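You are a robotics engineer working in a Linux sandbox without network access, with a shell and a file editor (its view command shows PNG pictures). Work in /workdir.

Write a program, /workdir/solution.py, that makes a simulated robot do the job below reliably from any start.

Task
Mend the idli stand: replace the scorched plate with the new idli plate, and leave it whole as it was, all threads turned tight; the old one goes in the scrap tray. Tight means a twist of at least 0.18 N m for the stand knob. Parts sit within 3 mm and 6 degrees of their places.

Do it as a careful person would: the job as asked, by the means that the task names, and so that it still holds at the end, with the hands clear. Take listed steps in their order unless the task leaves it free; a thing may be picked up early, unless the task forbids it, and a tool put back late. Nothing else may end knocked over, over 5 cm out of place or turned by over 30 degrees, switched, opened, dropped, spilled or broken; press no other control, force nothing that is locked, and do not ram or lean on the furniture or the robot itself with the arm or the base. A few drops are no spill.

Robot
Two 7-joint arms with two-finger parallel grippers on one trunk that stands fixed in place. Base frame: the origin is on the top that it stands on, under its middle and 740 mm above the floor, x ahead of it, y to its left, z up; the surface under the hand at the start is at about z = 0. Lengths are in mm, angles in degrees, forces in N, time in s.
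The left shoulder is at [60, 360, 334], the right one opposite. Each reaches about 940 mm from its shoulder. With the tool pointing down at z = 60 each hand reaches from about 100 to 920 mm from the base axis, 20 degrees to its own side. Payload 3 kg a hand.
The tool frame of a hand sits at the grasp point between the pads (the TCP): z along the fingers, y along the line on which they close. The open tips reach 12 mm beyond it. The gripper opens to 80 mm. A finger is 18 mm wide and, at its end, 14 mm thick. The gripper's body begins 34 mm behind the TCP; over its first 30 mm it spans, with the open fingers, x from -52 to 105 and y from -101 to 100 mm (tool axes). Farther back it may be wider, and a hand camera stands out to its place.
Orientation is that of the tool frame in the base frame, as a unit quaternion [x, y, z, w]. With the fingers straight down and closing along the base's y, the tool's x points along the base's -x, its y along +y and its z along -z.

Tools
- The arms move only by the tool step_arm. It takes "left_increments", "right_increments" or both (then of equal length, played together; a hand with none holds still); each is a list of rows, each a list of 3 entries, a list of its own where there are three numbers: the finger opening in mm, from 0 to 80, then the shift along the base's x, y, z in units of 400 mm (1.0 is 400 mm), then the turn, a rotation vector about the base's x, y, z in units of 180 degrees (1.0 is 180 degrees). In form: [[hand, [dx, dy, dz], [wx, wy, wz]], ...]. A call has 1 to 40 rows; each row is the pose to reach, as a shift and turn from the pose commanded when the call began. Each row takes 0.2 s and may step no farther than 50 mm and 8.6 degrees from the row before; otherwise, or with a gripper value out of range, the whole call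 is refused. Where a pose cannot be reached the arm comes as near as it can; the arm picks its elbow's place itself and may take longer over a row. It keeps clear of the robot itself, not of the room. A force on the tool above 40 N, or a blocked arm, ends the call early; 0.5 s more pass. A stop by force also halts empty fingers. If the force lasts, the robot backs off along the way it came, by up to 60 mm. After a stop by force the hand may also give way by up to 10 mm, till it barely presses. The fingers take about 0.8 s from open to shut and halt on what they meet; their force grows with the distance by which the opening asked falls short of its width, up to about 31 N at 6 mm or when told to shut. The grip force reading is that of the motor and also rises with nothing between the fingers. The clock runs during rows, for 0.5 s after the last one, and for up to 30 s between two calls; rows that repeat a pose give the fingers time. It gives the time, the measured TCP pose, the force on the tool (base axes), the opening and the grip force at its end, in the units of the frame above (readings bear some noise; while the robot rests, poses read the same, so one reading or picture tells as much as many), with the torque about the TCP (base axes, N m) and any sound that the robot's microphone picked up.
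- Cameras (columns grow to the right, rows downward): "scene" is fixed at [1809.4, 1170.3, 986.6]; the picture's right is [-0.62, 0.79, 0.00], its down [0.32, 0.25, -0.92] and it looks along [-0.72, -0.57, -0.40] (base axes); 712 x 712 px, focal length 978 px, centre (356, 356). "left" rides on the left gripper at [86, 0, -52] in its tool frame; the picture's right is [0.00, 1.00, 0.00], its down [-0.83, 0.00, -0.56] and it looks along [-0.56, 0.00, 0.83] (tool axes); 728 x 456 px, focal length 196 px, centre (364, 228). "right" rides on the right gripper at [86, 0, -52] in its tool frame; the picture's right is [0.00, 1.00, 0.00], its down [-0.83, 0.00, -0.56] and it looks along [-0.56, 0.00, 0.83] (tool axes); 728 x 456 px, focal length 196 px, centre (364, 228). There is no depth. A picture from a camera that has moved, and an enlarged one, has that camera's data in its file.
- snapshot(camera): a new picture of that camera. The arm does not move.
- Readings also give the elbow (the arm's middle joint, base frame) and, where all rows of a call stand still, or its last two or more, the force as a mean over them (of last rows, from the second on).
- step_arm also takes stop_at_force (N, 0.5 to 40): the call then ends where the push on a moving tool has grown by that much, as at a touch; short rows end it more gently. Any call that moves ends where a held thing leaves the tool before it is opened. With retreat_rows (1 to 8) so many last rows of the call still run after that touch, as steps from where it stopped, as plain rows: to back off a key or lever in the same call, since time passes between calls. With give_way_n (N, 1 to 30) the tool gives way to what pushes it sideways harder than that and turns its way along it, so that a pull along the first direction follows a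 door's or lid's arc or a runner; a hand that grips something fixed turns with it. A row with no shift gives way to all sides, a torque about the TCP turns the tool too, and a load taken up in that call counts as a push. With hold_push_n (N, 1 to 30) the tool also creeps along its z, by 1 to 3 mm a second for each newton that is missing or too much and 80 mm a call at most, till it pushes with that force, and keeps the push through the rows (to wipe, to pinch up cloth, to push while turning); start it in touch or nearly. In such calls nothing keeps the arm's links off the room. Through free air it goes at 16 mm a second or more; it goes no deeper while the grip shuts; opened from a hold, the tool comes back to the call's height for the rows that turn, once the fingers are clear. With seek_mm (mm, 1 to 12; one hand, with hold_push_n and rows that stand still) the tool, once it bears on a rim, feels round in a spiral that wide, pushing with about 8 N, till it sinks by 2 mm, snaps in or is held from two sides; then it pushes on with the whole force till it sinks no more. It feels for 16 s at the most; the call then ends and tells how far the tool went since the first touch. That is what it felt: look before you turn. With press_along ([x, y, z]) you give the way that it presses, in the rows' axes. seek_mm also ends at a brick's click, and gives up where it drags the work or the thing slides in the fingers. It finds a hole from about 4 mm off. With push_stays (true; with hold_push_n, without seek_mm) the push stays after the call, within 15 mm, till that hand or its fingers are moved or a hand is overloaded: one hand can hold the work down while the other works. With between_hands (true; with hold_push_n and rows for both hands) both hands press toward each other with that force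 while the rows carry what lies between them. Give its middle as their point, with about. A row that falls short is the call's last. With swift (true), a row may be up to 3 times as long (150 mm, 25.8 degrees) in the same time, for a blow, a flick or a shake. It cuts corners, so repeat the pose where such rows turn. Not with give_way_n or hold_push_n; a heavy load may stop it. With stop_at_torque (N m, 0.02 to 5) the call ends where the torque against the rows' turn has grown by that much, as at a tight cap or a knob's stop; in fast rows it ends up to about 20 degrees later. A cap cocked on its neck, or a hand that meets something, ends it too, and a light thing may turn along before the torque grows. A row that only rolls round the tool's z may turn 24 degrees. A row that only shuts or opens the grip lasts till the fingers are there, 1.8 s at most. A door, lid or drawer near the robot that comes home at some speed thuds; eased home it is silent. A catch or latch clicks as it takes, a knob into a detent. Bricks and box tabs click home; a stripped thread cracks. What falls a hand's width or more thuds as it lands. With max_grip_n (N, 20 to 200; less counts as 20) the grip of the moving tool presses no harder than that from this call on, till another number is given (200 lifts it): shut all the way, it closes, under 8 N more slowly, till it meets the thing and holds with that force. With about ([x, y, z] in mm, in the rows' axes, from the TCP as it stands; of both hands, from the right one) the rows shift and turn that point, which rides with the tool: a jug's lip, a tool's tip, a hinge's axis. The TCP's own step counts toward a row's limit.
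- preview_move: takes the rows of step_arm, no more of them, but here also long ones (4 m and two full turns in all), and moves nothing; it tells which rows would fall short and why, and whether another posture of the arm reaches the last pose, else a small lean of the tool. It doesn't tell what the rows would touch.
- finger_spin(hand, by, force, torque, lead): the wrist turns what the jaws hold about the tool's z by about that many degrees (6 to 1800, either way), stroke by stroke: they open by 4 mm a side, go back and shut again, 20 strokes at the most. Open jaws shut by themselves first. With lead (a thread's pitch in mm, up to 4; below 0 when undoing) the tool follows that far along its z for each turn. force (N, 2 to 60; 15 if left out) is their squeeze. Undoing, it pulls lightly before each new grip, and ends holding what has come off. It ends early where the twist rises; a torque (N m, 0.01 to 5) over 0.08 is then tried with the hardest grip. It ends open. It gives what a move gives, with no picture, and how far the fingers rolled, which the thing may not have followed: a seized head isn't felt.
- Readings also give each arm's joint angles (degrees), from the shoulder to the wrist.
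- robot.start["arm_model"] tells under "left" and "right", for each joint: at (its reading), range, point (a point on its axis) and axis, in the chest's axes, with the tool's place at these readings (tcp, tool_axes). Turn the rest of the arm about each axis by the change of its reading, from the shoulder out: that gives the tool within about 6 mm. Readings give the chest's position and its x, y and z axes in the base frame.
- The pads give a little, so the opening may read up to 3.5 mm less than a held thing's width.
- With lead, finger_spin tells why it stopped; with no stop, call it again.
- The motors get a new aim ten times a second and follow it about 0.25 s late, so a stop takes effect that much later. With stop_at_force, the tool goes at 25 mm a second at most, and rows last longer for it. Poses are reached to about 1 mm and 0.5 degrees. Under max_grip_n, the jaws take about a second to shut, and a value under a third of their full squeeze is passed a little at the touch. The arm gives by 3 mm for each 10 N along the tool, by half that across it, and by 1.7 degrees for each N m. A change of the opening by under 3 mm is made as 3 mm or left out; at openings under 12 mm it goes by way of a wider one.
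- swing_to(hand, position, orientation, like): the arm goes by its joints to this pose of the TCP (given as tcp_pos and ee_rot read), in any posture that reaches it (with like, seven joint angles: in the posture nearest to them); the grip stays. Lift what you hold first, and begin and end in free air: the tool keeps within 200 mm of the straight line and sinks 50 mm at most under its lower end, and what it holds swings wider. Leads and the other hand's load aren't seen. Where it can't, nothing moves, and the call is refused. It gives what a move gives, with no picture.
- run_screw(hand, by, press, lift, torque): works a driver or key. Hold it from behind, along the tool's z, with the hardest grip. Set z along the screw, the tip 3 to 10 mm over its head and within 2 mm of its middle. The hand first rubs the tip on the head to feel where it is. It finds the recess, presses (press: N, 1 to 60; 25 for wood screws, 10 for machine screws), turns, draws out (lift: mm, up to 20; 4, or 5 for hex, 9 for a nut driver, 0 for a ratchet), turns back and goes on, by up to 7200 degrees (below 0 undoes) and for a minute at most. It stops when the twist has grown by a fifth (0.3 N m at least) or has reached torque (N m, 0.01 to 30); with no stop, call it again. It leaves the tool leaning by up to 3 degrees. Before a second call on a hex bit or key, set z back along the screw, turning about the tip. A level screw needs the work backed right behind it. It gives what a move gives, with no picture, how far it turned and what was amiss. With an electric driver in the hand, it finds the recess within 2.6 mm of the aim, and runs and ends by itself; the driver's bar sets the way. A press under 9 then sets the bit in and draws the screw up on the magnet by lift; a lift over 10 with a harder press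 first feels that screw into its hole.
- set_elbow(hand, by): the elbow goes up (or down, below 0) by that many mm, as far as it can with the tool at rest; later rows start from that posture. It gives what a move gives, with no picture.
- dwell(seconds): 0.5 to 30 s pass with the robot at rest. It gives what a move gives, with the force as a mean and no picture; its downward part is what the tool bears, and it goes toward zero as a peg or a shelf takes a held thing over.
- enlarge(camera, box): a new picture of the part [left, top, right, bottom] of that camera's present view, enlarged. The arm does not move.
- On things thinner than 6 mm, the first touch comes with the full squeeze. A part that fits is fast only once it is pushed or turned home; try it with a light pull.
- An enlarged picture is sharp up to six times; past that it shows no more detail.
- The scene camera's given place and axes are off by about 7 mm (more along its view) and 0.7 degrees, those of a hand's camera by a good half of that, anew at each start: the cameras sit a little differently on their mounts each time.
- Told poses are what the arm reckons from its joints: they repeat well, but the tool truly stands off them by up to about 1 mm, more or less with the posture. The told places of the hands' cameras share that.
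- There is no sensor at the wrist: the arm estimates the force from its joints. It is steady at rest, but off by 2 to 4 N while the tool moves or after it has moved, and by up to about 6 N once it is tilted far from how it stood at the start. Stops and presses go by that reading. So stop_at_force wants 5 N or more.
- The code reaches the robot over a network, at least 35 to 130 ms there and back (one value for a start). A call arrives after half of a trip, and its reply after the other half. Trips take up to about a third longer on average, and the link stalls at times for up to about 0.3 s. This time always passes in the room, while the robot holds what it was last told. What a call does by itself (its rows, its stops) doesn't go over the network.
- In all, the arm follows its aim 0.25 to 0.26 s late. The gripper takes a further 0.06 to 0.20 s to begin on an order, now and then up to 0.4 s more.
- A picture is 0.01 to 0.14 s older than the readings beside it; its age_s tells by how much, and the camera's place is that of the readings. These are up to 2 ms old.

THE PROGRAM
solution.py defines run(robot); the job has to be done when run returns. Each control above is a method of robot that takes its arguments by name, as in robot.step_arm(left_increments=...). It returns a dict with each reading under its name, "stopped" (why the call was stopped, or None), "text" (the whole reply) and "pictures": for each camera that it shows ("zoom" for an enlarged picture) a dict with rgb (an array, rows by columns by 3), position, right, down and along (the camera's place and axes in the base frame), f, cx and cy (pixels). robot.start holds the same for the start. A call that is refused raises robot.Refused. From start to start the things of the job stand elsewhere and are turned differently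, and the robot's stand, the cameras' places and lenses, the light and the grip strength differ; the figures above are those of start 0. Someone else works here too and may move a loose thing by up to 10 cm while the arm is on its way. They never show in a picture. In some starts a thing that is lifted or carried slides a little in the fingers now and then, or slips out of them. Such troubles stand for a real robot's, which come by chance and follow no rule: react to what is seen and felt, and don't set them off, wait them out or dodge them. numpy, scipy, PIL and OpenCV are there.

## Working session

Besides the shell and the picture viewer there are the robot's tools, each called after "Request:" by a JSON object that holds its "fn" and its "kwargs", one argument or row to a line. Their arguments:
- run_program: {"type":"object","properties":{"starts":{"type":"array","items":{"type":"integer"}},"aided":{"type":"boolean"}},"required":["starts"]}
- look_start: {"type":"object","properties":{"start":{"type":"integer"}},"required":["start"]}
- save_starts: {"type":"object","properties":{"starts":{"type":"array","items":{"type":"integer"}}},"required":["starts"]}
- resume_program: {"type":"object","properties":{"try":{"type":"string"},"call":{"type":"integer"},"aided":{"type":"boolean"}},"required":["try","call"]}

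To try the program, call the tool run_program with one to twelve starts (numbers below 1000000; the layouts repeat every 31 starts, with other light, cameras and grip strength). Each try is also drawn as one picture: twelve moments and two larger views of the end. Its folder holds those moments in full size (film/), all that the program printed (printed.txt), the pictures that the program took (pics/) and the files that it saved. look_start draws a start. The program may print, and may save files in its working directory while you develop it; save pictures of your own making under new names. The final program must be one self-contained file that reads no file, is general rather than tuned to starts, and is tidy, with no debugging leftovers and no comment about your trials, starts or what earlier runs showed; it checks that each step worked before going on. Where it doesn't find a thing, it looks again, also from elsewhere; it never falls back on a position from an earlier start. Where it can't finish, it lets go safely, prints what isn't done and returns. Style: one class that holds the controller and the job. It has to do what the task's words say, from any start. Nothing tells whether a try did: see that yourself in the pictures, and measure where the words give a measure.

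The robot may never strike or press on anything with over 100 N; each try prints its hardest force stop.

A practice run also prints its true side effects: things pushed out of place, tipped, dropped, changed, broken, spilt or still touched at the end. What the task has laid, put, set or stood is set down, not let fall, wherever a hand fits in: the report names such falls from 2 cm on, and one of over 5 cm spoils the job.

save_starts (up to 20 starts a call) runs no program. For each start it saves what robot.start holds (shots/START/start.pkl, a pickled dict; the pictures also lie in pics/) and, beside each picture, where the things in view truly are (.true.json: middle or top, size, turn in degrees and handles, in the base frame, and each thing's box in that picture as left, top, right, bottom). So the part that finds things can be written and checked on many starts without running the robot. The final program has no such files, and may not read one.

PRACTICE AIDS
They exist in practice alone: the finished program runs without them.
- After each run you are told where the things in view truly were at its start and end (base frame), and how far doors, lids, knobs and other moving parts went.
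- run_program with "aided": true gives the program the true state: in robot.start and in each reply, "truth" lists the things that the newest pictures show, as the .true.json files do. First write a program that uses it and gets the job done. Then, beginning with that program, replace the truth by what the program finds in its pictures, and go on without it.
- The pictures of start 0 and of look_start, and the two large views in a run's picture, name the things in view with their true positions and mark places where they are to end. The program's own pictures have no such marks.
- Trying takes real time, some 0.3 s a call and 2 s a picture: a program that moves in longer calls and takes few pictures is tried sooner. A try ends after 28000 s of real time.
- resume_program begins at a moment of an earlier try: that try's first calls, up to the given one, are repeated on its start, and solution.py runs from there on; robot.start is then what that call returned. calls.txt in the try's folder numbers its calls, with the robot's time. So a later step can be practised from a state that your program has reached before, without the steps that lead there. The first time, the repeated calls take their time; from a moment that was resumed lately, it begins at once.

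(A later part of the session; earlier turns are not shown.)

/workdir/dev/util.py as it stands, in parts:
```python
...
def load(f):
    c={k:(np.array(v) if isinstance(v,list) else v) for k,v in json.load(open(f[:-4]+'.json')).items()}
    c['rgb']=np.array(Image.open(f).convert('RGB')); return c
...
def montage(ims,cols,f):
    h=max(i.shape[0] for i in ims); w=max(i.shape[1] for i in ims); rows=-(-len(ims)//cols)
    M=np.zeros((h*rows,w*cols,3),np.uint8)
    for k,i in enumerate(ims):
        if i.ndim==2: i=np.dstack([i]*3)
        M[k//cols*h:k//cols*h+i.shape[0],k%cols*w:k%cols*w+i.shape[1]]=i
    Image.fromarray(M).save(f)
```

```bash
cd /workdir; cut -c1-170 runs/012_start3/log.txt; tail -1 runs/012_start3/calls.txt
```

```text
above [420.0, 559.0, 21.0] 29.0 0 [([367.0, 230.0, 82.0], -31.0)] [419.6 560.5 239.6] [0.1 2.5 0. ] 40.0 None
gripped [420.0, 559.0, 21.0] 29.0 0 [([367.0, 230.0, 82.0], -31.0)] [419.9 560.3  46.1] [0.5 2.6 0.8] 21.4 None
dwelt [420.0, 559.0, 21.0] 29.0 0 [([367.0, 230.0, 82.0], -31.0)] [419.9 560.3  46.1] [0.8 2.3 0.7] 21.4 None
lifted [414.0, 559.0, 21.0] 31.0 0 [([367.0, 230.0, 82.0], -31.0)] [420.3 561.1 169.1] [ 1.1  1.4 -1.8] 0.0 stopped in row 5 (left hand): the held thing left the tool; th
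carried [245.0, 368.0, 21.0] -78.0 0 [([367.0, 230.0, 82.0], -31.0)] [366.5 231.8 203.4] [0.7 2.2 1.2] 0.0 None
down [245.0, 368.0, 21.0] -78.0 0 [([367.0, 230.0, 82.0], -31.0)] [367.6 232.6 179.5] [0.  2.1 0.4] 0.0 stopped in row 7 (left hand): the force on the tool changed by as 
released [245.0, 368.0, 21.0] -78.0 0 [([367.0, 230.0, 82.0], -31.0)] [366.5 231.2 179.6] [1.2 2.5 0.3] 40.0 None
left [245.0, 368.0, 21.0] -78.0 0 [([367.0, 230.0, 82.0], -31.0)] [366.5 232.4 239.8] [-0.9  1.9 -1.3] 40.0 None
above [250.0, 562.0, 21.0] -45.0 0 [([367.0, 230.0, 82.0], -31.0)] [250.3 564.3 239.7] [ 2.   1.3 -0.3] 40.0 None
gripped [251.0, 562.0, 21.0] -45.0 0 [([367.0, 230.0, 82.0], -31.0)] [251.1 563.7  40.7] [ 0.4  1.8 -0.4] 21.4 None
dwelt [251.0, 562.0, 21.0] -45.0 0 [([367.0, 230.0, 82.0], -31.0)] [251.  563.8  40.7] [ 0.4  1.7 -0.5] 21.4 None
lifted [250.0, 563.0, 196.0] -45.0 0 [([367.0, 230.0, 82.0], -31.0)] [250.3 564.3 215.5] [ 0.4  1.9 -3.2] 21.4 None
carried [368.0, 230.0, 178.0] -45.0 0 [([367.0, 230.0, 82.0], -31.0)] [368.7 231.8 198.5] [ 0.5  1.3 -1.4] 21.4 None
down [367.0, 230.0, 69.0] -45.0 0 [([367.0, 230.0, 82.0], -31.0)] [367.2 232.   88.3] [-0.1  1.3 -1.3] 21.4 None
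released [367.0, 230.0, 39.0] -45.0 0 [([367.0, 230.0, 82.0], -31.0)] [367.2 232.   88.4] [0.1 0.6 0.1] 40.5 None
left [367.0, 230.0, 39.0] -45.0 0 [([367.0, 230.0, 82.0], -31.0)] [367.6 232.2 239.9] [ 0.9  2.2 -0.9] 40.5 None
above [429.0, -191.0, 21.0] 32.0 0 [([367.0, 230.0, 82.0], -31.0)] [ 428.2 -188.4  239.6] [ 0.1  2.9 -0.9] 40.5 None
gripped [428.0, -191.0, 21.0] 32.0 0 [([367.0, 230.0, 82.0], -31.0)] [ 428.3 -189.6   40.5] [2.2 1.7 0.8] 21.4 None
dwelt [428.0, -191.0, 21.0] 32.0 0 [([367.0, 230.0, 82.0], -31.0)] [ 428.3 -189.6   40.4] [3.  2.6 0.6] 21.4 None
lifted [428.0, -191.0, 195.0] 31.0 0 [([367.0, 230.0, 82.0], -31.0)] [ 428.8 -189.3  214.6] [ 0.1  2.6 -1.1] 21.4 None
carried [366.0, 230.0, 178.0] 32.0 0 [([367.0, 230.0, 82.0], -31.0)] [366.5 231.8 198.2] [1.6 2.9 0.9] 21.4 None
down [366.0, 231.0, 99.0] 31.0 1 [([367.0, 230.0, 82.0], -31.0)] [366.2 231.9 118.5] [ 0.5  1.8 -1. ] 21.4 None
released [367.0, 231.0, 69.0] 31.0 0 [([367.0, 230.0, 82.0], -31.0)] [366.2 231.9 118.6] [0.4 1.8 0.3] 40.5 None
left [367.0, 231.0, 69.0] 31.0 0 [([367.0, 230.0, 82.0], -31.0)] [366.5 232.3 239.8] [ 1.5  0.3 -2.1] 40.5 None
above [245.0, 368.0, 21.0] -78.0 0 [([367.0, 230.0, 82.0], -31.0)] [245.9 369.  240.4] [ 0.3  1.  -0.4] 40.5 None
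gripped [245.0, 368.0, 21.0] -78.0 0 [([367.0, 230.0, 82.0], -31.0)] [246.5 369.   40.1] [-0.1  1.2  0.2] 21.6 None
dwelt [245.0, 368.0, 21.0] -78.0 0 [([367.0, 230.0, 82.0], -31.0)] [246.5 369.   40.1] [0.  1.  0.1] 21.6 None
lifted [245.0, 369.0, 196.0] -78.0 0 [([367.0, 230.0, 82.0], -31.0)] [246.7 369.2 215.3] [ 0.6  2.8 -2.8] 21.6 None
carried [367.0, 231.0, 179.0] -78.0 0 [([367.0, 230.0, 82.0], -31.0)] [368.7 231.9 198.7] [ 0.   1.3 -1.3] 21.6 None
down [367.0, 230.0, 129.0] -78.0 0 [([367.0, 230.0, 82.0], -31.0)] [368.7 230.5 148. ] [-0.1  2.7 -1.5] 21.6 None
released [367.0, 230.0, 99.0] -78.0 0 [([367.0, 230.0, 82.0], -31.0)] [368.7 230.6 148.1] [-0.9  2.3 -1.3] 39.6 None
left [367.0, 230.0, 99.0] -78.0 0 [([367.0, 230.0, 82.0], -31.0)] [368.  231.  240.7] [-1.   2.  -1.8] 39.6 None
212 415.9 s snapshot
```

```bash
cd /workdir; ls; ls dev runs; cat dev/lib.py; cat dev/util.py
```

```text
dev
pics
runs
shots
solution.py
start0
tab.py
tab.txt
tab2.py
dev:
dims.py
e1.py
e2.py
e3.py
e4.py
e5.py
e6.py
e7.py
lib.py
util.py

runs:
002_start1
005_start3
006_start3
007_start3
008_start3
009_start3
010_start0
010_start1
010_start10
010_start13
010_start15
010_start17
010_start2
010_start22
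010_start28
010_start30
010_start4
010_start7
011_start3
012_start3
import numpy as np, pickle, math
from scipy.spatial.transform import Rotation as Rot
DOWN=np.array([[-1,0,0],[0,1,0],[0,0,-1.]])
def Rz(a): return Rot.from_euler('z',a,degrees=True).as_matrix()
def Ry(a): return Rot.from_euler('y',a,degrees=True).as_matrix()
def Rx(a): return Rot.from_euler('x',a,degrees=True).as_matrix()
class C:
    def __init__(s,robot):
        s.r=robot; s.st=dict(robot.start); s.open={h:s.st.get(h+'_gripper_width',80) for h in('left','right')}
        s.open={h:min(80,v) for h,v in s.open.items()}
    def call(s,name,**k):
        r=getattr(s.r,name)(**k); s.st.update({a:b for a,b in r.items() if a not in('pictures',)}); return r
    def pos(s,h): return np.array(s.st[h+'_tcp_pos'],float)
    def rot(s,h): return Rot.from_quat(s.st[h+'_ee_rot']).as_matrix()
    def f(s,h): return np.array(s.st[h+'_wrist_force'],float)
    def show(s,h,tag=''):
        print(tag,h,'t',s.st['time_s'],'p',s.pos(h),'q',s.st[h+'_ee_rot'],'F',s.f(h),'M',s.st[h+'_moment'],'w',s.st[h+'_gripper_width'],'gf',s.st[h+'_gripper_force'],'stop',s.st['stopped'])
    def go(s,h,p=None,R=None,w=None,step=30,ang=8,hold=0,**k):
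        if w is not None: s.open[h]=w
        for _ in range(5):
            p0,R0=s.pos(h),s.rot(h)
            d=np.zeros(3) if p is None else np.array(p,float)-p0
            rv=np.zeros(3) if R is None else Rot.from_matrix(R@R0.T).as_rotvec(degrees=True)
            n=max(1,int(math.ceil(max(np.linalg.norm(d)/step,np.linalg.norm(rv)/ang))))
            rows=[[s.open[h],list(d*i/n/400),list(rv*i/n/180)] for i in range(1,n+1)]
            rows+= [rows[-1]]*hold
            r=s.call('step_arm',**{h+'_increments':rows[:40]},**k)
            if n<=40 or r['stopped']: return r
    def grip(s,h,w,**k):
        s.open[h]=w
        return s.call('step_arm',**{h+'_increments':[[w,[0,0,0],[0,0,0]]]},**k)
    def snap(s,c): return s.r.snapshot(camera=c)['pictures'][c]
    def zoom(s,c,box): return s.r.enlarge(camera=c,box=[int(b) for b in box])['pictures']['zoom']
    def zoom_at(s,cam,P,half):
        c=s.snap(cam) if cam!='scene' else s.r.start['pictures']['scene'] if 'scene' in s.r.start['pictures'] else s.snap('scene')
        v=np.array(P)-c['position']; z=v@c['along']; u=c['cx']+c['f']*(v@c['right'])/z; w=c['cy']+c['f']*(v@c['down'])/z; k=c['f']*half/z
        H,W=c['rgb'].shape[:2]
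        return s.zoom(cam,[max(0,u-k),max(0,w-k),min(W,u+k),min(H,w+k)])
    def truth(s,cam='scene',only=None):
        r=s.r.snapshot(camera=cam); s.pic=r['pictures'][cam]
        T=r['truth']; T=T['things'] if isinstance(T,dict) else T
        print('   TRUTH',' | '.join('%s %s y%s t%s'%(t['name'][-5:],t.get('centre',t.get('top')),t['yaw'],t.get('tilt')) for t in T if 'scrap' not in t['name'] and 'leaf' not in t['name']))
        return T
    def go2(s,T,step=45,ang=8):
        D={}
        for h,(p,R) in T.items():
            D[h]=(np.array(p,float)-s.pos(h),Rot.from_matrix(R@s.rot(h).T).as_rotvec(degrees=True))
        n=int(max(math.ceil(max(np.linalg.norm(d)/step,np.linalg.norm(rv)/ang,1)) for d,rv in D.values()))
        return s.call('step_arm',**{h+'_increments':[[s.open[h],list(d*i/n/400),list(rv*i/n/180)] for i in range(1,n+1)] for h,(d,rv) in D.items()})
def RT(yaw,th): return Rz(yaw)@Ry(th)@DOWN
def save(name,obj): pickle.dump(obj,open(name+'.pkl','wb'))
import numpy as np, json, cv2
from PIL import Image
from scipy.spatial.transform import Rotation as Rot
def load(f):
    c={k:(np.array(v) if isinstance(v,list) else v) for k,v in json.load(open(f[:-4]+'.json')).items()}
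    c['rgb']=np.array(Image.open(f).convert('RGB')); return c
def proj(c,P):
    v=np.asarray(P,float)-c['position']; z=v@c['along']
    return np.stack([c['cx']+c['f']*(v@c['right'])/z,c['cy']+c['f']*(v@c['down'])/z],-1)
def plane(c,O,a,b,ra,rb,s=4,grid=10):
    A,B=np.meshgrid(np.arange(ra[0]*s,ra[1]*s)/s,np.arange(rb[0]*s,rb[1]*s)/s)
    uv=proj(c,np.array(O)+A[...,None]*np.array(a)+B[...,None]*np.array(b)).astype(np.float32)-0.5
    im=cv2.remap(c['rgb'],uv[...,0],uv[...,1],cv2.INTER_CUBIC)
    if grid:
        o=im.copy()
        for x in range(-(-ra[0]//grid)*grid,ra[1],grid):
            cv2.line(o,(int((x-ra[0])*s),0),(int((x-ra[0])*s),im.shape[0]),(0,255,255) if x else (255,0,0),1)
        for y in range(-(-rb[0]//grid)*grid,rb[1],grid):
            cv2.line(o,(0,int((y-rb[0])*s)),(im.shape[1],int((y-rb[0])*s)),(0,255,255) if y else (255,0,0),1)
        im=cv2.addWeighted(im,.65,o,.35,0)
        for x in range(-(-ra[0]//grid)*grid,ra[1],grid): cv2.putText(im,str(x),(int((x-ra[0])*s),12),0,.35,(0,0,255),1)
        for y in range(-(-rb[0]//grid)*grid,rb[1],grid): cv2.putText(im,str(y),(0,int((y-rb[0])*s)),0,.35,(0,0,255),1)
    return im
def montage(ims,cols,f):
    h=max(i.shape[0] for i in ims); w=max(i.shape[1] for i in ims); rows=-(-len(ims)//cols)
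    M=np.zeros((h*rows,w*cols,3),np.uint8)
    for k,i in enumerate(ims):
        if i.ndim==2: i=np.dstack([i]*3)
        M[k//cols*h:k//cols*h+i.shape[0],k%cols*w:k%cols*w+i.shape[1]]=i
    Image.fromarray(M).save(f)
```

```bash
cd /workdir; cat dev/dims.py; cat tab.txt | head -50; cat dev/e7.py
```

```text
import sys; sys.path.insert(0,'dev')
from util import *; import pickle
from scipy.optimize import least_squares
from scipy.ndimage import map_coordinates
V=[v for v in pickle.load(open('runs/011_start3/views.pkl','rb')) if v[0]=='plate']
names=['Rout','zrim','rc','Rcup','zd','r1','r2','a2','Rh','Rhub','zhub','Rb','Rin']
g0=np.array([78.5,20,45,27.7,13,44,60.6,9.7,3.2,10.5,42,4.6,77.])
def model(g):
    Rout,zrim,rc,Rcup,zd,r1,r2,a2,Rh,Rhub,zhub,Rb,Rin=g
    C=[(0,0,zrim,Rout,90),(0,0,zhub,Rhub,24),(0,0,zhub,Rb,16),(0,0,zrim,Rin,60)]
    for k in range(3):
        a=np.radians(120*k); C.append((rc*np.cos(a),rc*np.sin(a),zd,Rcup,40))
        for r,b in((r1,60),(r2,60-a2),(r2,60+a2)):
            b=a+np.radians(b); C.append((r*np.cos(b),r*np.sin(b),zd,Rh,10))
    P=[];N=[]
    for x,y,z,r,n in C:
        t=np.arange(n)*2*np.pi/n; d=np.stack([np.cos(t),np.sin(t),0*t],1); P.append([x,y,z]+r*d); N.append(d)
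    return np.vstack(P),np.vstack(N)
def world(P,q): return Rot.from_rotvec(q[3:]).apply(P)+q[:3]
Q=[np.array([420,559,0,0,0,np.radians(59)]) for v in V]; g=g0.copy()
for it,rng in enumerate([14,10,6,4,2.5,2,1.5,1.5]):
    obs=[]
    P,N=model(g)
    for (n,c,st),q in zip(V,Q):
        uv=proj(c,world(P,q)); T=np.cross([0,0,1],N); t=proj(c,world(P+T*.01,q))-uv; t/=np.linalg.norm(t,axis=1)[:,None]; nn=np.stack([t[:,1],-t[:,0]],1)
        s=np.arange(-rng-.5,rng+.51,.25); S=uv[:,None]+s[None,:,None]*nn[:,None]-.5
        im=cv2.GaussianBlur(c['rgb'].astype(np.float32),(0,0),.6)
        pr=np.stack([map_coordinates(im[...,k],[S[...,1],S[...,0]],order=1) for k in range(3)],-1)
        gr=np.linalg.norm(pr[:,4:]-pr[:,:-4],axis=-1); i=(gr*np.exp(-(s[2:-2]/rng)**2/2)).argmax(1)
        obs.append((uv+s[2:-2][i][:,None]*nn,nn,gr.max(1)>8))
    free=it>=4
    def res(x):
        gg=x[24:] if free else g
        P,N=model(gg); r=[]
        for k,((n,c,st),(m,nn,ok)) in enumerate(zip(V,obs)): r.append((((proj(c,world(P,x[6*k:6*k+6]))-m)*nn).sum(1))[ok])
        r.append([100*(gg[0]-78.5),100*(gg[10]-42)])
        return np.concatenate(r)
    x=least_squares(res,np.concatenate(Q+[g]),loss='cauchy',f_scale=max(.4,rng/4)).x; Q=[x[6*k:6*k+6] for k in range(4)]
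    if free: g=x[24:]
    print(it,np.median(abs(res(x))))
print(dict(zip(names,g.round(2))))
for q in Q: print(q[:3].round(2),np.degrees(q[3:]).round(2))
== 0 cam [1809.4 1170.3  986.6] 978.1 (712, 712, 3) L [614.9, 26.9, 296.9] R [369.8, -387.1, 283.5] 195.7 (456, 728, 3) [0.1, 0.1, 333.9] [60.0, 360.0, 0.0]
     ('scrap', (196.0, 125.0, 4.0)) [204.0, 204.0] 11.0
     ('idli plate', (221.0, -155.0, 21.0)) [157.0, 157.0, 42.0] 91.0
     ('scorched plate', (372.0, -166.0, 39.0)) [157.0, 157.0, 42.0] 34.0
     ('idli plate', (372.0, -165.0, 69.0)) [157.0, 157.0, 42.0] 94.0
     ('idli stand foot', (372.0, -166.0, 82.0)) [122.0, 122.0, 164.0] 34.0
     ('idli plate', (371.0, -165.0, 99.0)) [157.0, 157.0, 42.0] 34.0
     ('idli plate', (371.0, -165.0, 129.0)) [157.0, 157.0, 42.0] 94.0
     ('stand knob', (372.0, -166.0, 163.0)) [30.0, 29.0, 26.0] 34.0
== 1 cam [ 80.9 870.1 712.5] 978.1 (712, 712, 3) L [421.7, 523.1, 373.1] R [568.0, 1.1, 373.8] 195.7 (456, 728, 3) [0.0, -0.1, 333.9] [60.0, 360.0, 0.0]
     ('scrap', (237.0, -123.0, 4.0)) [204.0, 204.0] -54.0
     ('idli plate', (358.0, 203.0, 21.0)) [157.0, 157.0, 42.0] -153.0
     ('scorched plate', (258.0, 187.0, 39.0)) [157.0, 157.0, 42.0] -127.0
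     ('idli plate', (259.0, 187.0, 69.0)) [157.0, 157.0, 42.0] -75.0
     ('idli stand foot', (258.0, 187.0, 82.0)) [122.0, 122.0, 164.0] -145.0
     ('idli plate', (259.0, 187.0, 99.0)) [157.0, 157.0, 42.0] -134.0
     ('idli plate', (259.0, 187.0, 129.0)) [157.0, 157.0, 42.0] -73.0
     ('idli stand leaflet', (651.0, 0.0, 133.0)) [420.0, 193.0, 265.0] -99.0
     ('stand knob', (258.0, 187.0, 163.0)) [30.0, 29.0, 26.0] -125.0
== 2 cam [697.4 786.  802.6] 925.0 (712, 712, 3) L [529.3, -68.5, 301.1] R [378.5, -466.8, 390.9] 195.7 (456, 728, 3) [-0.1, -0.3, 334.0] [60.0, 360.0, 0.0]
     ('scrap', (188.0, 70.0, 4.0)) [204.0, 204.0] 88.0
     ('idli plate', (260.0, -318.0, 24.0)) [157.0, 157.0, 42.0] 115.0
     ('scorched plate', (321.0, -223.0, 39.0)) [157.0, 157.0, 42.0] 69.0
     ('idli plate', (321.0, -223.0, 69.0)) [157.0, 157.0, 42.0] 130.0
     ('idli stand foot', (322.0, -223.0, 82.0)) [122.0, 122.0, 164.0] 70.0
     ('idli plate', (322.0, -223.0, 99.0)) [157.0, 157.0, 42.0] 70.0
     ('idli plate', (322.0, -222.0, 129.0)) [157.0, 157.0, 42.0] 130.0
     ('stand knob', (322.0, -223.0, 163.0)) [30.0, 29.0, 26.0] 70.0
== 3 cam [ 90.8 976.8 346.5] 978.1 (712, 712, 3) L [356.7, 491.7, 338.9] R [552.9, 88.4, 332.9] 195.7 (456, 728, 3) [-0.1, -0.1, 334.1] [60.0, 360.0, 0.0]
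     ('scrap', (270.0, -13.0, 4.0)) [204.0, 204.0] -89.0
     ('scrap tray', (270.0, -13.0, 14.0)) [210.0, 210.0, 28.0] -89.0
     ('idli plate', (245.0, 368.0, 21.0)) [157.0, 157.0, 42.0] -78.0
     ('scorched plate', (369.0, 232.0, 39.0)) [157.0, 157.0, 42.0] -36.0
     ('idli plate', (369.0, 232.0, 69.0)) [157.0, 157.0, 42.0] 24.0
     ('idli stand foot', (369.0, 232.0, 82.0)) [122.0, 122.0, 164.0] -36.0
     ('idli plate', (368.0, 232.0, 99.0)) [157.0, 157.0, 42.0] -36.0
     ('idli plate', (369.0, 232.0, 129.0)) [157.0, 157.0, 42.0] 24.0
     ('idli stand leaflet', (660.0, 242.0, 133.0)) [420.0, 193.0, 265.0] -85.0
     ('stand knob', (369.0, 232.0, 163.0)) [30.0, 29.0, 26.0] -36.0
== 4 cam [-18.1 226.6 877.6] 634.6 (712, 712, 3) L [542.7, -99.5, 306.4] R [431.8, -504.0, 307.9] 195.7 (456, 728, 3) [-0.0, -0.0, 334.0] [60.0, 360.0, 0.0]
     ('scrap', (311.0, -436.0, 4.0)) [204.0, 204.0] -119.0
     ('scrap tray', (311.0, -436.0, 14.0)) [210.0, 210.0, 28.0] -119.0
     ('idli plate', (252.0, -2.0, 21.0)) [157.0, 157.0, 42.0] -107.0
     ('scorched plate', (132.0, -186.0, 39.0)) [157.0, 157.0, 42.0] -95.0
     ('idli plate', (132.0, -186.0, 69.0)) [157.0, 157.0, 42.0] -36.0
     ('idli plate', (132.0, -185.0, 99.0)) [157.0, 157.0, 42.0] -95.0
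     ('idli plate', (133.0, -186.0, 129.0)) [157.0, 157.0, 42.0] -35.0
     ('idli stand leaflet', (648.0, -247.0, 133.0)) [420.0, 193.0, 265.0] -83.0
     ('stand knob', (132.0, -186.0, 163.0)) [30.0, 29.0, 26.0] -95.0
== 5 cam [-153.3 1557.5  746.9] 978.1 (712, 712, 3) L [477.9, 452.3, 350.1] R [591.4, -59.4, 315.1] 195.7 (456, 728, 3) [-0.1, 0.0, 333.9] [60.0, 360.0, 0.0]
def run(robot):
    c=C(robot); h='left'; c.open[h]=40
    log=open('log.txt','w')
    def near(P,tag,cam=h):
        T=robot.snapshot(camera=cam)['truth']
        t=min([t for t in T if 'plate' in t['name']],key=lambda t:np.linalg.norm(np.array(t['centre'])-P))
        ft=[(t['centre'],t['yaw']) for t in T if 'foot' in t['name']]
        print(tag,t['centre'],t['yaw'],t['tilt'],ft,c.pos(h),c.f(h),c.st[h+'_gripper_width'],c.st['stopped'],file=log,flush=True); return t
    S=np.array([367,230,0.])
    for i,(P,yaw) in enumerate([((420,559),90),((250,562),75),((429,-191),105),((245,368),30)]):
        R=RT(yaw,42); off=R@np.array([0,0,3.]); up=4 if i else -2
        G=np.array([*P,42-up])-off
        c.go(h,[c.pos(h)[0],c.pos(h)[1],240],step=45)
        c.go(h,[G[0],G[1],240],R,step=45); t=near([*P,21],'above'); G=np.array([*t['centre'][:2],42-up])-off
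        c.go(h,G+[0,0,15],R,step=40); c.go(h,G,R,step=6); c.grip(h,0); near(G,'gripped')
        c.call('dwell',seconds=2); near(G,'dwelt')
        c.go(h,[G[0],G[1],215],R,step=30); near(c.pos(h),'lifted')
        A=S+[0,0,164+30+6-up]-off
        c.go(h,[A[0],A[1],215],R,step=40); c.go(h,A,R); near(c.pos(h),'carried')
        top=60+30*i
        E=S+[0,0,top-up+(5 if i==0 else 0.5)]-off
        c.go(h,E,R,step=5,stop_at_force=6); near(c.pos(h),'down')
        c.grip(h,40); near(c.pos(h),'released')
        c.go(h,[E[0],E[1],240],step=40); near([*S[:2],top-21],'left')
        if i==3: break
```

```bash
cd /workdir; cat tab2.py; python tab2.py; ls runs/010_start0 runs/010_start0/pics; cat runs/012_start3/log.txt
```

```text
import pickle,json,numpy as np
for s in [0,31,1,32,2,33,13,44,75,15,46,17,48,28,59,1000%31,1000,5013%31,5013]:
    th={}
    for c in ['scene','left','right']:
        for t in json.load(open(f'shots/{s}/pics/000_{c}.true.json'))['things']:
            k=(t['name'],tuple(t.get('centre',t.get('top'))))
            th[k]=t
    kn=[t for t in th.values() if t['name']=='stand knob'][0]
    new=min([t for t in th.values() if t['name']=='idli plate'],key=lambda t:t['centre'][2])
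    tr=[t for t in th.values() if t['name'].startswith('scrap')][0]
    lf=[t for t in th.values() if 'leaflet' in t['name']]
    d=np.hypot(*(np.array(kn['centre'][:2])-new['centre'][:2]))
    ft=[t for t in th.values() if 'foot' in t['name']]
    pl=sorted([t for t in th.values() if 'plate' in t['name'] and t is not new],key=lambda t:t['centre'][2])
    print(s,'stand',kn['centre'][:2],'new',new['centre'],new['tilt'],new['foot_top_z'],new.get('handles'),'d=%.0f'%d,'foot',ft[0]['yaw'] if ft else None,ft[0]['tilt'] if ft else None,[t['yaw'] for t in pl],kn['yaw'],kn['foot_top_z'], set(k for t in th.values() for k in t)-{'name','centre','size','yaw','tilt','foot_top_z','box','handles','top'})
0 stand [372.0, -166.0] new [221.0, -155.0, 21.0] 0 [0.0, 42.0] [[221.0, -155.0, 32.0]] d=151 foot 34.0 0 [34.0, 94.0, 34.0, 94.0] 34.0 [150.0, 176.0] set()
31 stand [372.0, -166.0] new [221.0, -155.0, 21.0] 0 [0.0, 42.0] [[221.0, -155.0, 32.0]] d=151 foot 34.0 0 [34.0, 94.0, 34.0, 94.0] 34.0 [150.0, 176.0] set()
1 stand [258.0, 187.0] new [358.0, 203.0, 21.0] 0 [0.0, 42.0] [[358.0, 203.0, 32.0]] d=101 foot -145.0 0 [-127.0, -75.0, -134.0, -73.0] -125.0 [150.0, 176.0] set()
32 stand [258.0, 187.0] new [358.0, 203.0, 21.0] 0 [0.0, 42.0] [[358.0, 203.0, 32.0]] d=101 foot -145.0 0 [-127.0, -75.0, -134.0, -73.0] -125.0 [150.0, 176.0] set()
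2 stand [322.0, -223.0] new [260.0, -318.0, 24.0] 5 [-6.0, 55.0] [[260.0, -317.0, 35.0]] d=113 foot 70.0 0 [69.0, 130.0, 70.0, 130.0] 70.0 [150.0, 176.0] set()
33 stand [322.0, -223.0] new [260.0, -318.0, 24.0] 5 [-6.0, 55.0] [[260.0, -317.0, 35.0]] d=113 foot 70.0 0 [69.0, 130.0, 70.0, 130.0] 70.0 [150.0, 176.0] set()
13 stand [321.0, 104.0] new [345.0, 268.0, 21.0] 180 [0.0, 42.0] [[345.0, 268.0, 10.0]] d=166 foot -65.0 0 [-32.0, 18.0, -31.0, 29.0] -64.0 [150.0, 176.0] set()
44 stand [321.0, 104.0] new [345.0, 268.0, 21.0] 180 [0.0, 42.0] [[345.0, 268.0, 10.0]] d=166 foot -65.0 0 [-32.0, 18.0, -31.0, 29.0] -64.0 [150.0, 176.0] set()
75 stand [321.0, 104.0] new [345.0, 268.0, 21.0] 180 [0.0, 42.0] [[345.0, 268.0, 10.0]] d=166 foot -65.0 0 [-32.0, 18.0, -31.0, 29.0] -64.0 [150.0, 176.0] set()
15 stand [333.0, 160.0] new [412.0, 223.0, 27.0] 7 [-4.0, 58.0] [[412.0, 221.0, 38.0]] d=101 foot -129.0 0 [-133.0, -69.0, -129.0, -69.0] -129.0 [150.0, 176.0] set()
46 stand [333.0, 160.0] new [412.0, 223.0, 27.0] 7 [-4.0, 58.0] [[412.0, 221.0, 38.0]] d=101 foot -129.0 0 [-133.0, -69.0, -129.0, -69.0] -129.0 [150.0, 176.0] set()
17 stand [386.0, 272.0] new [382.0, 403.0, 24.0] 3 [-3.0, 51.0] [[382.0, 403.0, 35.0]] d=131 foot -87.0 1 [-87.0, -48.0, -93.0, -33.0] -84.0 [151.0, 178.0] set()
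48 stand [386.0, 272.0] new [382.0, 403.0, 24.0] 3 [-3.0, 51.0] [[382.0, 403.0, 35.0]] d=131 foot -87.0 1 [-87.0, -48.0, -93.0, -33.0] -84.0 [151.0, 178.0] set()
28 stand [312.0, 192.0] new [268.0, 308.0, 28.0] 12 [-9.0, 66.0] [[270.0, 307.0, 39.0]] d=124 foot -65.0 0 [-65.0, -5.0, -65.0, -5.0] -65.0 [150.0, 176.0] set()
59 stand [312.0, 192.0] new [268.0, 308.0, 28.0] 12 [-9.0, 66.0] [[270.0, 307.0, 39.0]] d=124 foot -65.0 0 [-65.0, -5.0, -65.0, -5.0] -65.0 [150.0, 176.0] set()
8 stand [359.0, 176.0] new [242.0, 323.0, 21.0] 0 [0.0, 42.0] [[242.0, 323.0, 32.0]] d=188 foot 21.0 0 [33.0, 86.0, 27.0, 87.0] 14.0 [150.0, 176.0] set()
1000 stand [359.0, 177.0] new [242.0, 323.0, 21.0] 0 [0.0, 42.0] [[242.0, 323.0, 32.0]] d=187 foot 21.0 0 [33.0, 86.0, 27.0, 87.0] 14.0 [150.0, 176.0] set()
22 stand [391.0, 388.0] new [260.0, 457.0, 21.0] 0 [0.0, 42.0] [[260.0, 457.0, 32.0]] d=148 foot -61.0 0 [-61.0, -1.0, -61.0, -1.0] -61.0 [150.0, 176.0] set()
5013 stand [391.0, 388.0] new [260.0, 457.0, 21.0] 0 [0.0, 42.0] [[260.0, 457.0, 32.0]] d=148 foot -61.0 0 [-61.0, -1.0, -61.0, -1.0] -61.0 [150.0, 176.0] set()
runs/010_start0:
calls.txt
film
film.png
pics
printed.txt
solution.py
survey.pkl

runs/010_start0/pics:
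000_left.json
000_left.png
000_right.json
000_right.png
000_scene.json
000_scene.png
002_left.json
002_left.png
003_right.json
003_right.png
above [420.0, 559.0, 21.0] 29.0 0 [([367.0, 230.0, 82.0], -31.0)] [419.6 560.5 239.6] [0.1 2.5 0. ] 40.0 None
gripped [420.0, 559.0, 21.0] 29.0 0 [([367.0, 230.0, 82.0], -31.0)] [419.9 560.3  46.1] [0.5 2.6 0.8] 21.4 None
dwelt [420.0, 559.0, 21.0] 29.0 0 [([367.0, 230.0, 82.0], -31.0)] [419.9 560.3  46.1] [0.8 2.3 0.7] 21.4 None
lifted [414.0, 559.0, 21.0] 31.0 0 [([367.0, 230.0, 82.0], -31.0)] [420.3 561.1 169.1] [ 1.1  1.4 -1.8] 0.0 stopped in row 5 (left hand): the held thing left the tool; the commanded pose is now the measured one
carried [245.0, 368.0, 21.0] -78.0 0 [([367.0, 230.0, 82.0], -31.0)] [366.5 231.8 203.4] [0.7 2.2 1.2] 0.0 None
down [245.0, 368.0, 21.0] -78.0 0 [([367.0, 230.0, 82.0], -31.0)] [367.6 232.6 179.5] [0.  2.1 0.4] 0.0 stopped in row 7 (left hand): the force on the tool changed by as much as was asked; the commanded pose now lies on the row's line, as far along as the tool got
released [245.0, 368.0, 21.0] -78.0 0 [([367.0, 230.0, 82.0], -31.0)] [366.5 231.2 179.6] [1.2 2.5 0.3] 40.0 None
left [245.0, 368.0, 21.0] -78.0 0 [([367.0, 230.0, 82.0], -31.0)] [366.5 232.4 239.8] [-0.9  1.9 -1.3] 40.0 None
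above [250.0, 562.0, 21.0] -45.0 0 [([367.0, 230.0, 82.0], -31.0)] [250.3 564.3 239.7] [ 2.   1.3 -0.3] 40.0 None
gripped [251.0, 562.0, 21.0] -45.0 0 [([367.0, 230.0, 82.0], -31.0)] [251.1 563.7  40.7] [ 0.4  1.8 -0.4] 21.4 None
dwelt [251.0, 562.0, 21.0] -45.0 0 [([367.0, 230.0, 82.0], -31.0)] [251.  563.8  40.7] [ 0.4  1.7 -0.5] 21.4 None
lifted [250.0, 563.0, 196.0] -45.0 0 [([367.0, 230.0, 82.0], -31.0)] [250.3 564.3 215.5] [ 0.4  1.9 -3.2] 21.4 None
carried [368.0, 230.0, 178.0] -45.0 0 [([367.0, 230.0, 82.0], -31.0)] [368.7 231.8 198.5] [ 0.5  1.3 -1.4] 21.4 None
down [367.0, 230.0, 69.0] -45.0 0 [([367.0, 230.0, 82.0], -31.0)] [367.2 232.   88.3] [-0.1  1.3 -1.3] 21.4 None
released [367.0, 230.0, 39.0] -45.0 0 [([367.0, 230.0, 82.0], -31.0)] [367.2 232.   88.4] [0.1 0.6 0.1] 40.5 None
left [367.0, 230.0, 39.0] -45.0 0 [([367.0, 230.0, 82.0], -31.0)] [367.6 232.2 239.9] [ 0.9  2.2 -0.9] 40.5 None
above [429.0, -191.0, 21.0] 32.0 0 [([367.0, 230.0, 82.0], -31.0)] [ 428.2 -188.4  239.6] [ 0.1  2.9 -0.9] 40.5 None
gripped [428.0, -191.0, 21.0] 32.0 0 [([367.0, 230.0, 82.0], -31.0)] [ 428.3 -189.6   40.5] [2.2 1.7 0.8] 21.4 None
dwelt [428.0, -191.0, 21.0] 32.0 0 [([367.0, 230.0, 82.0], -31.0)] [ 428.3 -189.6   40.4] [3.  2.6 0.6] 21.4 None
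lifted [428.0, -191.0, 195.0] 31.0 0 [([367.0, 230.0, 82.0], -31.0)] [ 428.8 -189.3  214.6] [ 0.1  2.6 -1.1] 21.4 None
carried [366.0, 230.0, 178.0] 32.0 0 [([367.0, 230.0, 82.0], -31.0)] [366.5 231.8 198.2] [1.6 2.9 0.9] 21.4 None
down [366.0, 231.0, 99.0] 31.0 1 [([367.0, 230.0, 82.0], -31.0)] [366.2 231.9 118.5] [ 0.5  1.8 -1. ] 21.4 None
released [367.0, 231.0, 69.0] 31.0 0 [([367.0, 230.0, 82.0], -31.0)] [366.2 231.9 118.6] [0.4 1.8 0.3] 40.5 None
left [367.0, 231.0, 69.0] 31.0 0 [([367.0, 230.0, 82.0], -31.0)] [366.5 232.3 239.8] [ 1.5  0.3 -2.1] 40.5 None
above [245.0, 368.0, 21.0] -78.0 0 [([367.0, 230.0, 82.0], -31.0)] [245.9 369.  240.4] [ 0.3  1.  -0.4] 40.5 None
gripped [245.0, 368.0, 21.0] -78.0 0 [([367.0, 230.0, 82.0], -31.0)] [246.5 369.   40.1] [-0.1  1.2  0.2] 21.6 None
dwelt [245.0, 368.0, 21.0] -78.0 0 [([367.0, 230.0, 82.0], -31.0)] [246.5 369.   40.1] [0.  1.  0.1] 21.6 None
lifted [245.0, 369.0, 196.0] -78.0 0 [([367.0, 230.0, 82.0], -31.0)] [246.7 369.2 215.3] [ 0.6  2.8 -2.8] 21.6 None
carried [367.0, 231.0, 179.0] -78.0 0 [([367.0, 230.0, 82.0], -31.0)] [368.7 231.9 198.7] [ 0.   1.3 -1.3] 21.6 None
down [367.0, 230.0, 129.0] -78.0 0 [([367.0, 230.0, 82.0], -31.0)] [368.7 230.5 148. ] [-0.1  2.7 -1.5] 21.6 None
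released [367.0, 230.0, 99.0] -78.0 0 [([367.0, 230.0, 82.0], -31.0)] [368.7 230.6 148.1] [-0.9  2.3 -1.3] 39.6 None
left [367.0, 230.0, 99.0] -78.0 0 [([367.0, 230.0, 82.0], -31.0)] [368.  231.  240.7] [-1.   2.  -1.8] 39.6 None
```

View /workdir/start0/pics/000_scene.png

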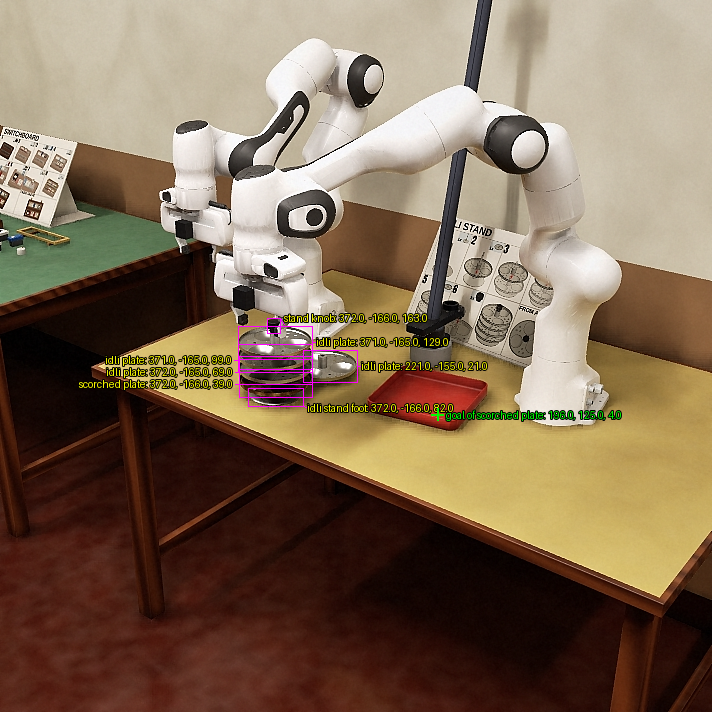

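```bash
cd /workdir; cat > /tmp/m.py <<'E'
import sys; sys.path.insert(0,'dev')
from util import *; import pickle
ims=[]
for s in [0,13,28,30]:
    for h,c,st in pickle.load(open(f'runs/010_start{s}/survey.pkl','rb')): ims.append(c['rgb'])
montage(ims,2,'pics/m.png')
E
python /tmp/m.py; ls runs/009_start3/pics runs/012_start3/pics runs/011_start3/pics | head -150 | tr '\n' ' '
```

```text
runs/009_start3/pics: 053_left.json 053_left.png 058_scene.json 058_scene.png 059_left.json 059_left.png 065_left.json 065_left.png 068_left.json 068_left.png 074_scene.json 074_scene.png 075_left.json 075_left.png 081_left.json 081_left.png 084_left.json 084_left.png 090_scene.json 090_scene.png 091_left.json 091_left.png 097_left.json 097_left.png 100_left.json 100_left.png 104_scene.json 104_scene.png 105_scene.json 105_scene.png 106_zoom.json 106_zoom.png 107_left.json 107_left.png 109_scene.json 109_scene.png 110_zoom.json 110_zoom.png 114_scene.json 114_scene.png 115_left.json 115_left.png 121_left.json 121_left.png 123_left.json 123_left.png 124_scene.json 124_scene.png 125_zoom.json 125_zoom.png  runs/011_start3/pics: 129_left.json 129_left.png 130_zoom.json 130_zoom.png 132_left.json 132_left.png 133_zoom.json 133_zoom.png 135_left.json 135_left.png 136_zoom.json 136_zoom.png 139_left.json 139_left.png 140_zoom.json 140_zoom.png 143_left.json 143_left.png 144_zoom.json 144_zoom.png 146_left.json 146_left.png 147_zoom.json 147_zoom.png 150_left.json 150_left.png 151_zoom.json 151_zoom.png  runs/012_start3/pics: 153_zoom.json 153_zoom.png 157_left.json 157_left.png 161_left.json 161_left.png 163_left.json 163_left.png 165_left.json 165_left.png 168_left.json 168_left.png 170_left.json 170_left.png 173_left.json 173_left.png 175_left.json 175_left.png 178_left.json 178_left.png 182_left.json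 182_left.png 184_left.json 184_left.png 186_left.json 186_left.png 189_left.json 189_left.png 192_left.json 192_left.png 194_left.json 194_left.png 196_left.json 196_left.png 199_left.json 199_left.png 203_left.json 203_left.png 205_left.json 205_left.png 207_left.json 207_left.png 211_left.json 211_left.png 213_left.json 213_left.png 215_left.json 215_left.png 217_left.json 217_left.png 220_left.json 220_left.png 224_left.json 224_left.png 226_left.json 226_left.png 229_left.json 229_left.png 232_left.json 232_left.png 234_left.json 234_left.png 236_left.json 236_left.png 238_left.json 238_left.png 
```

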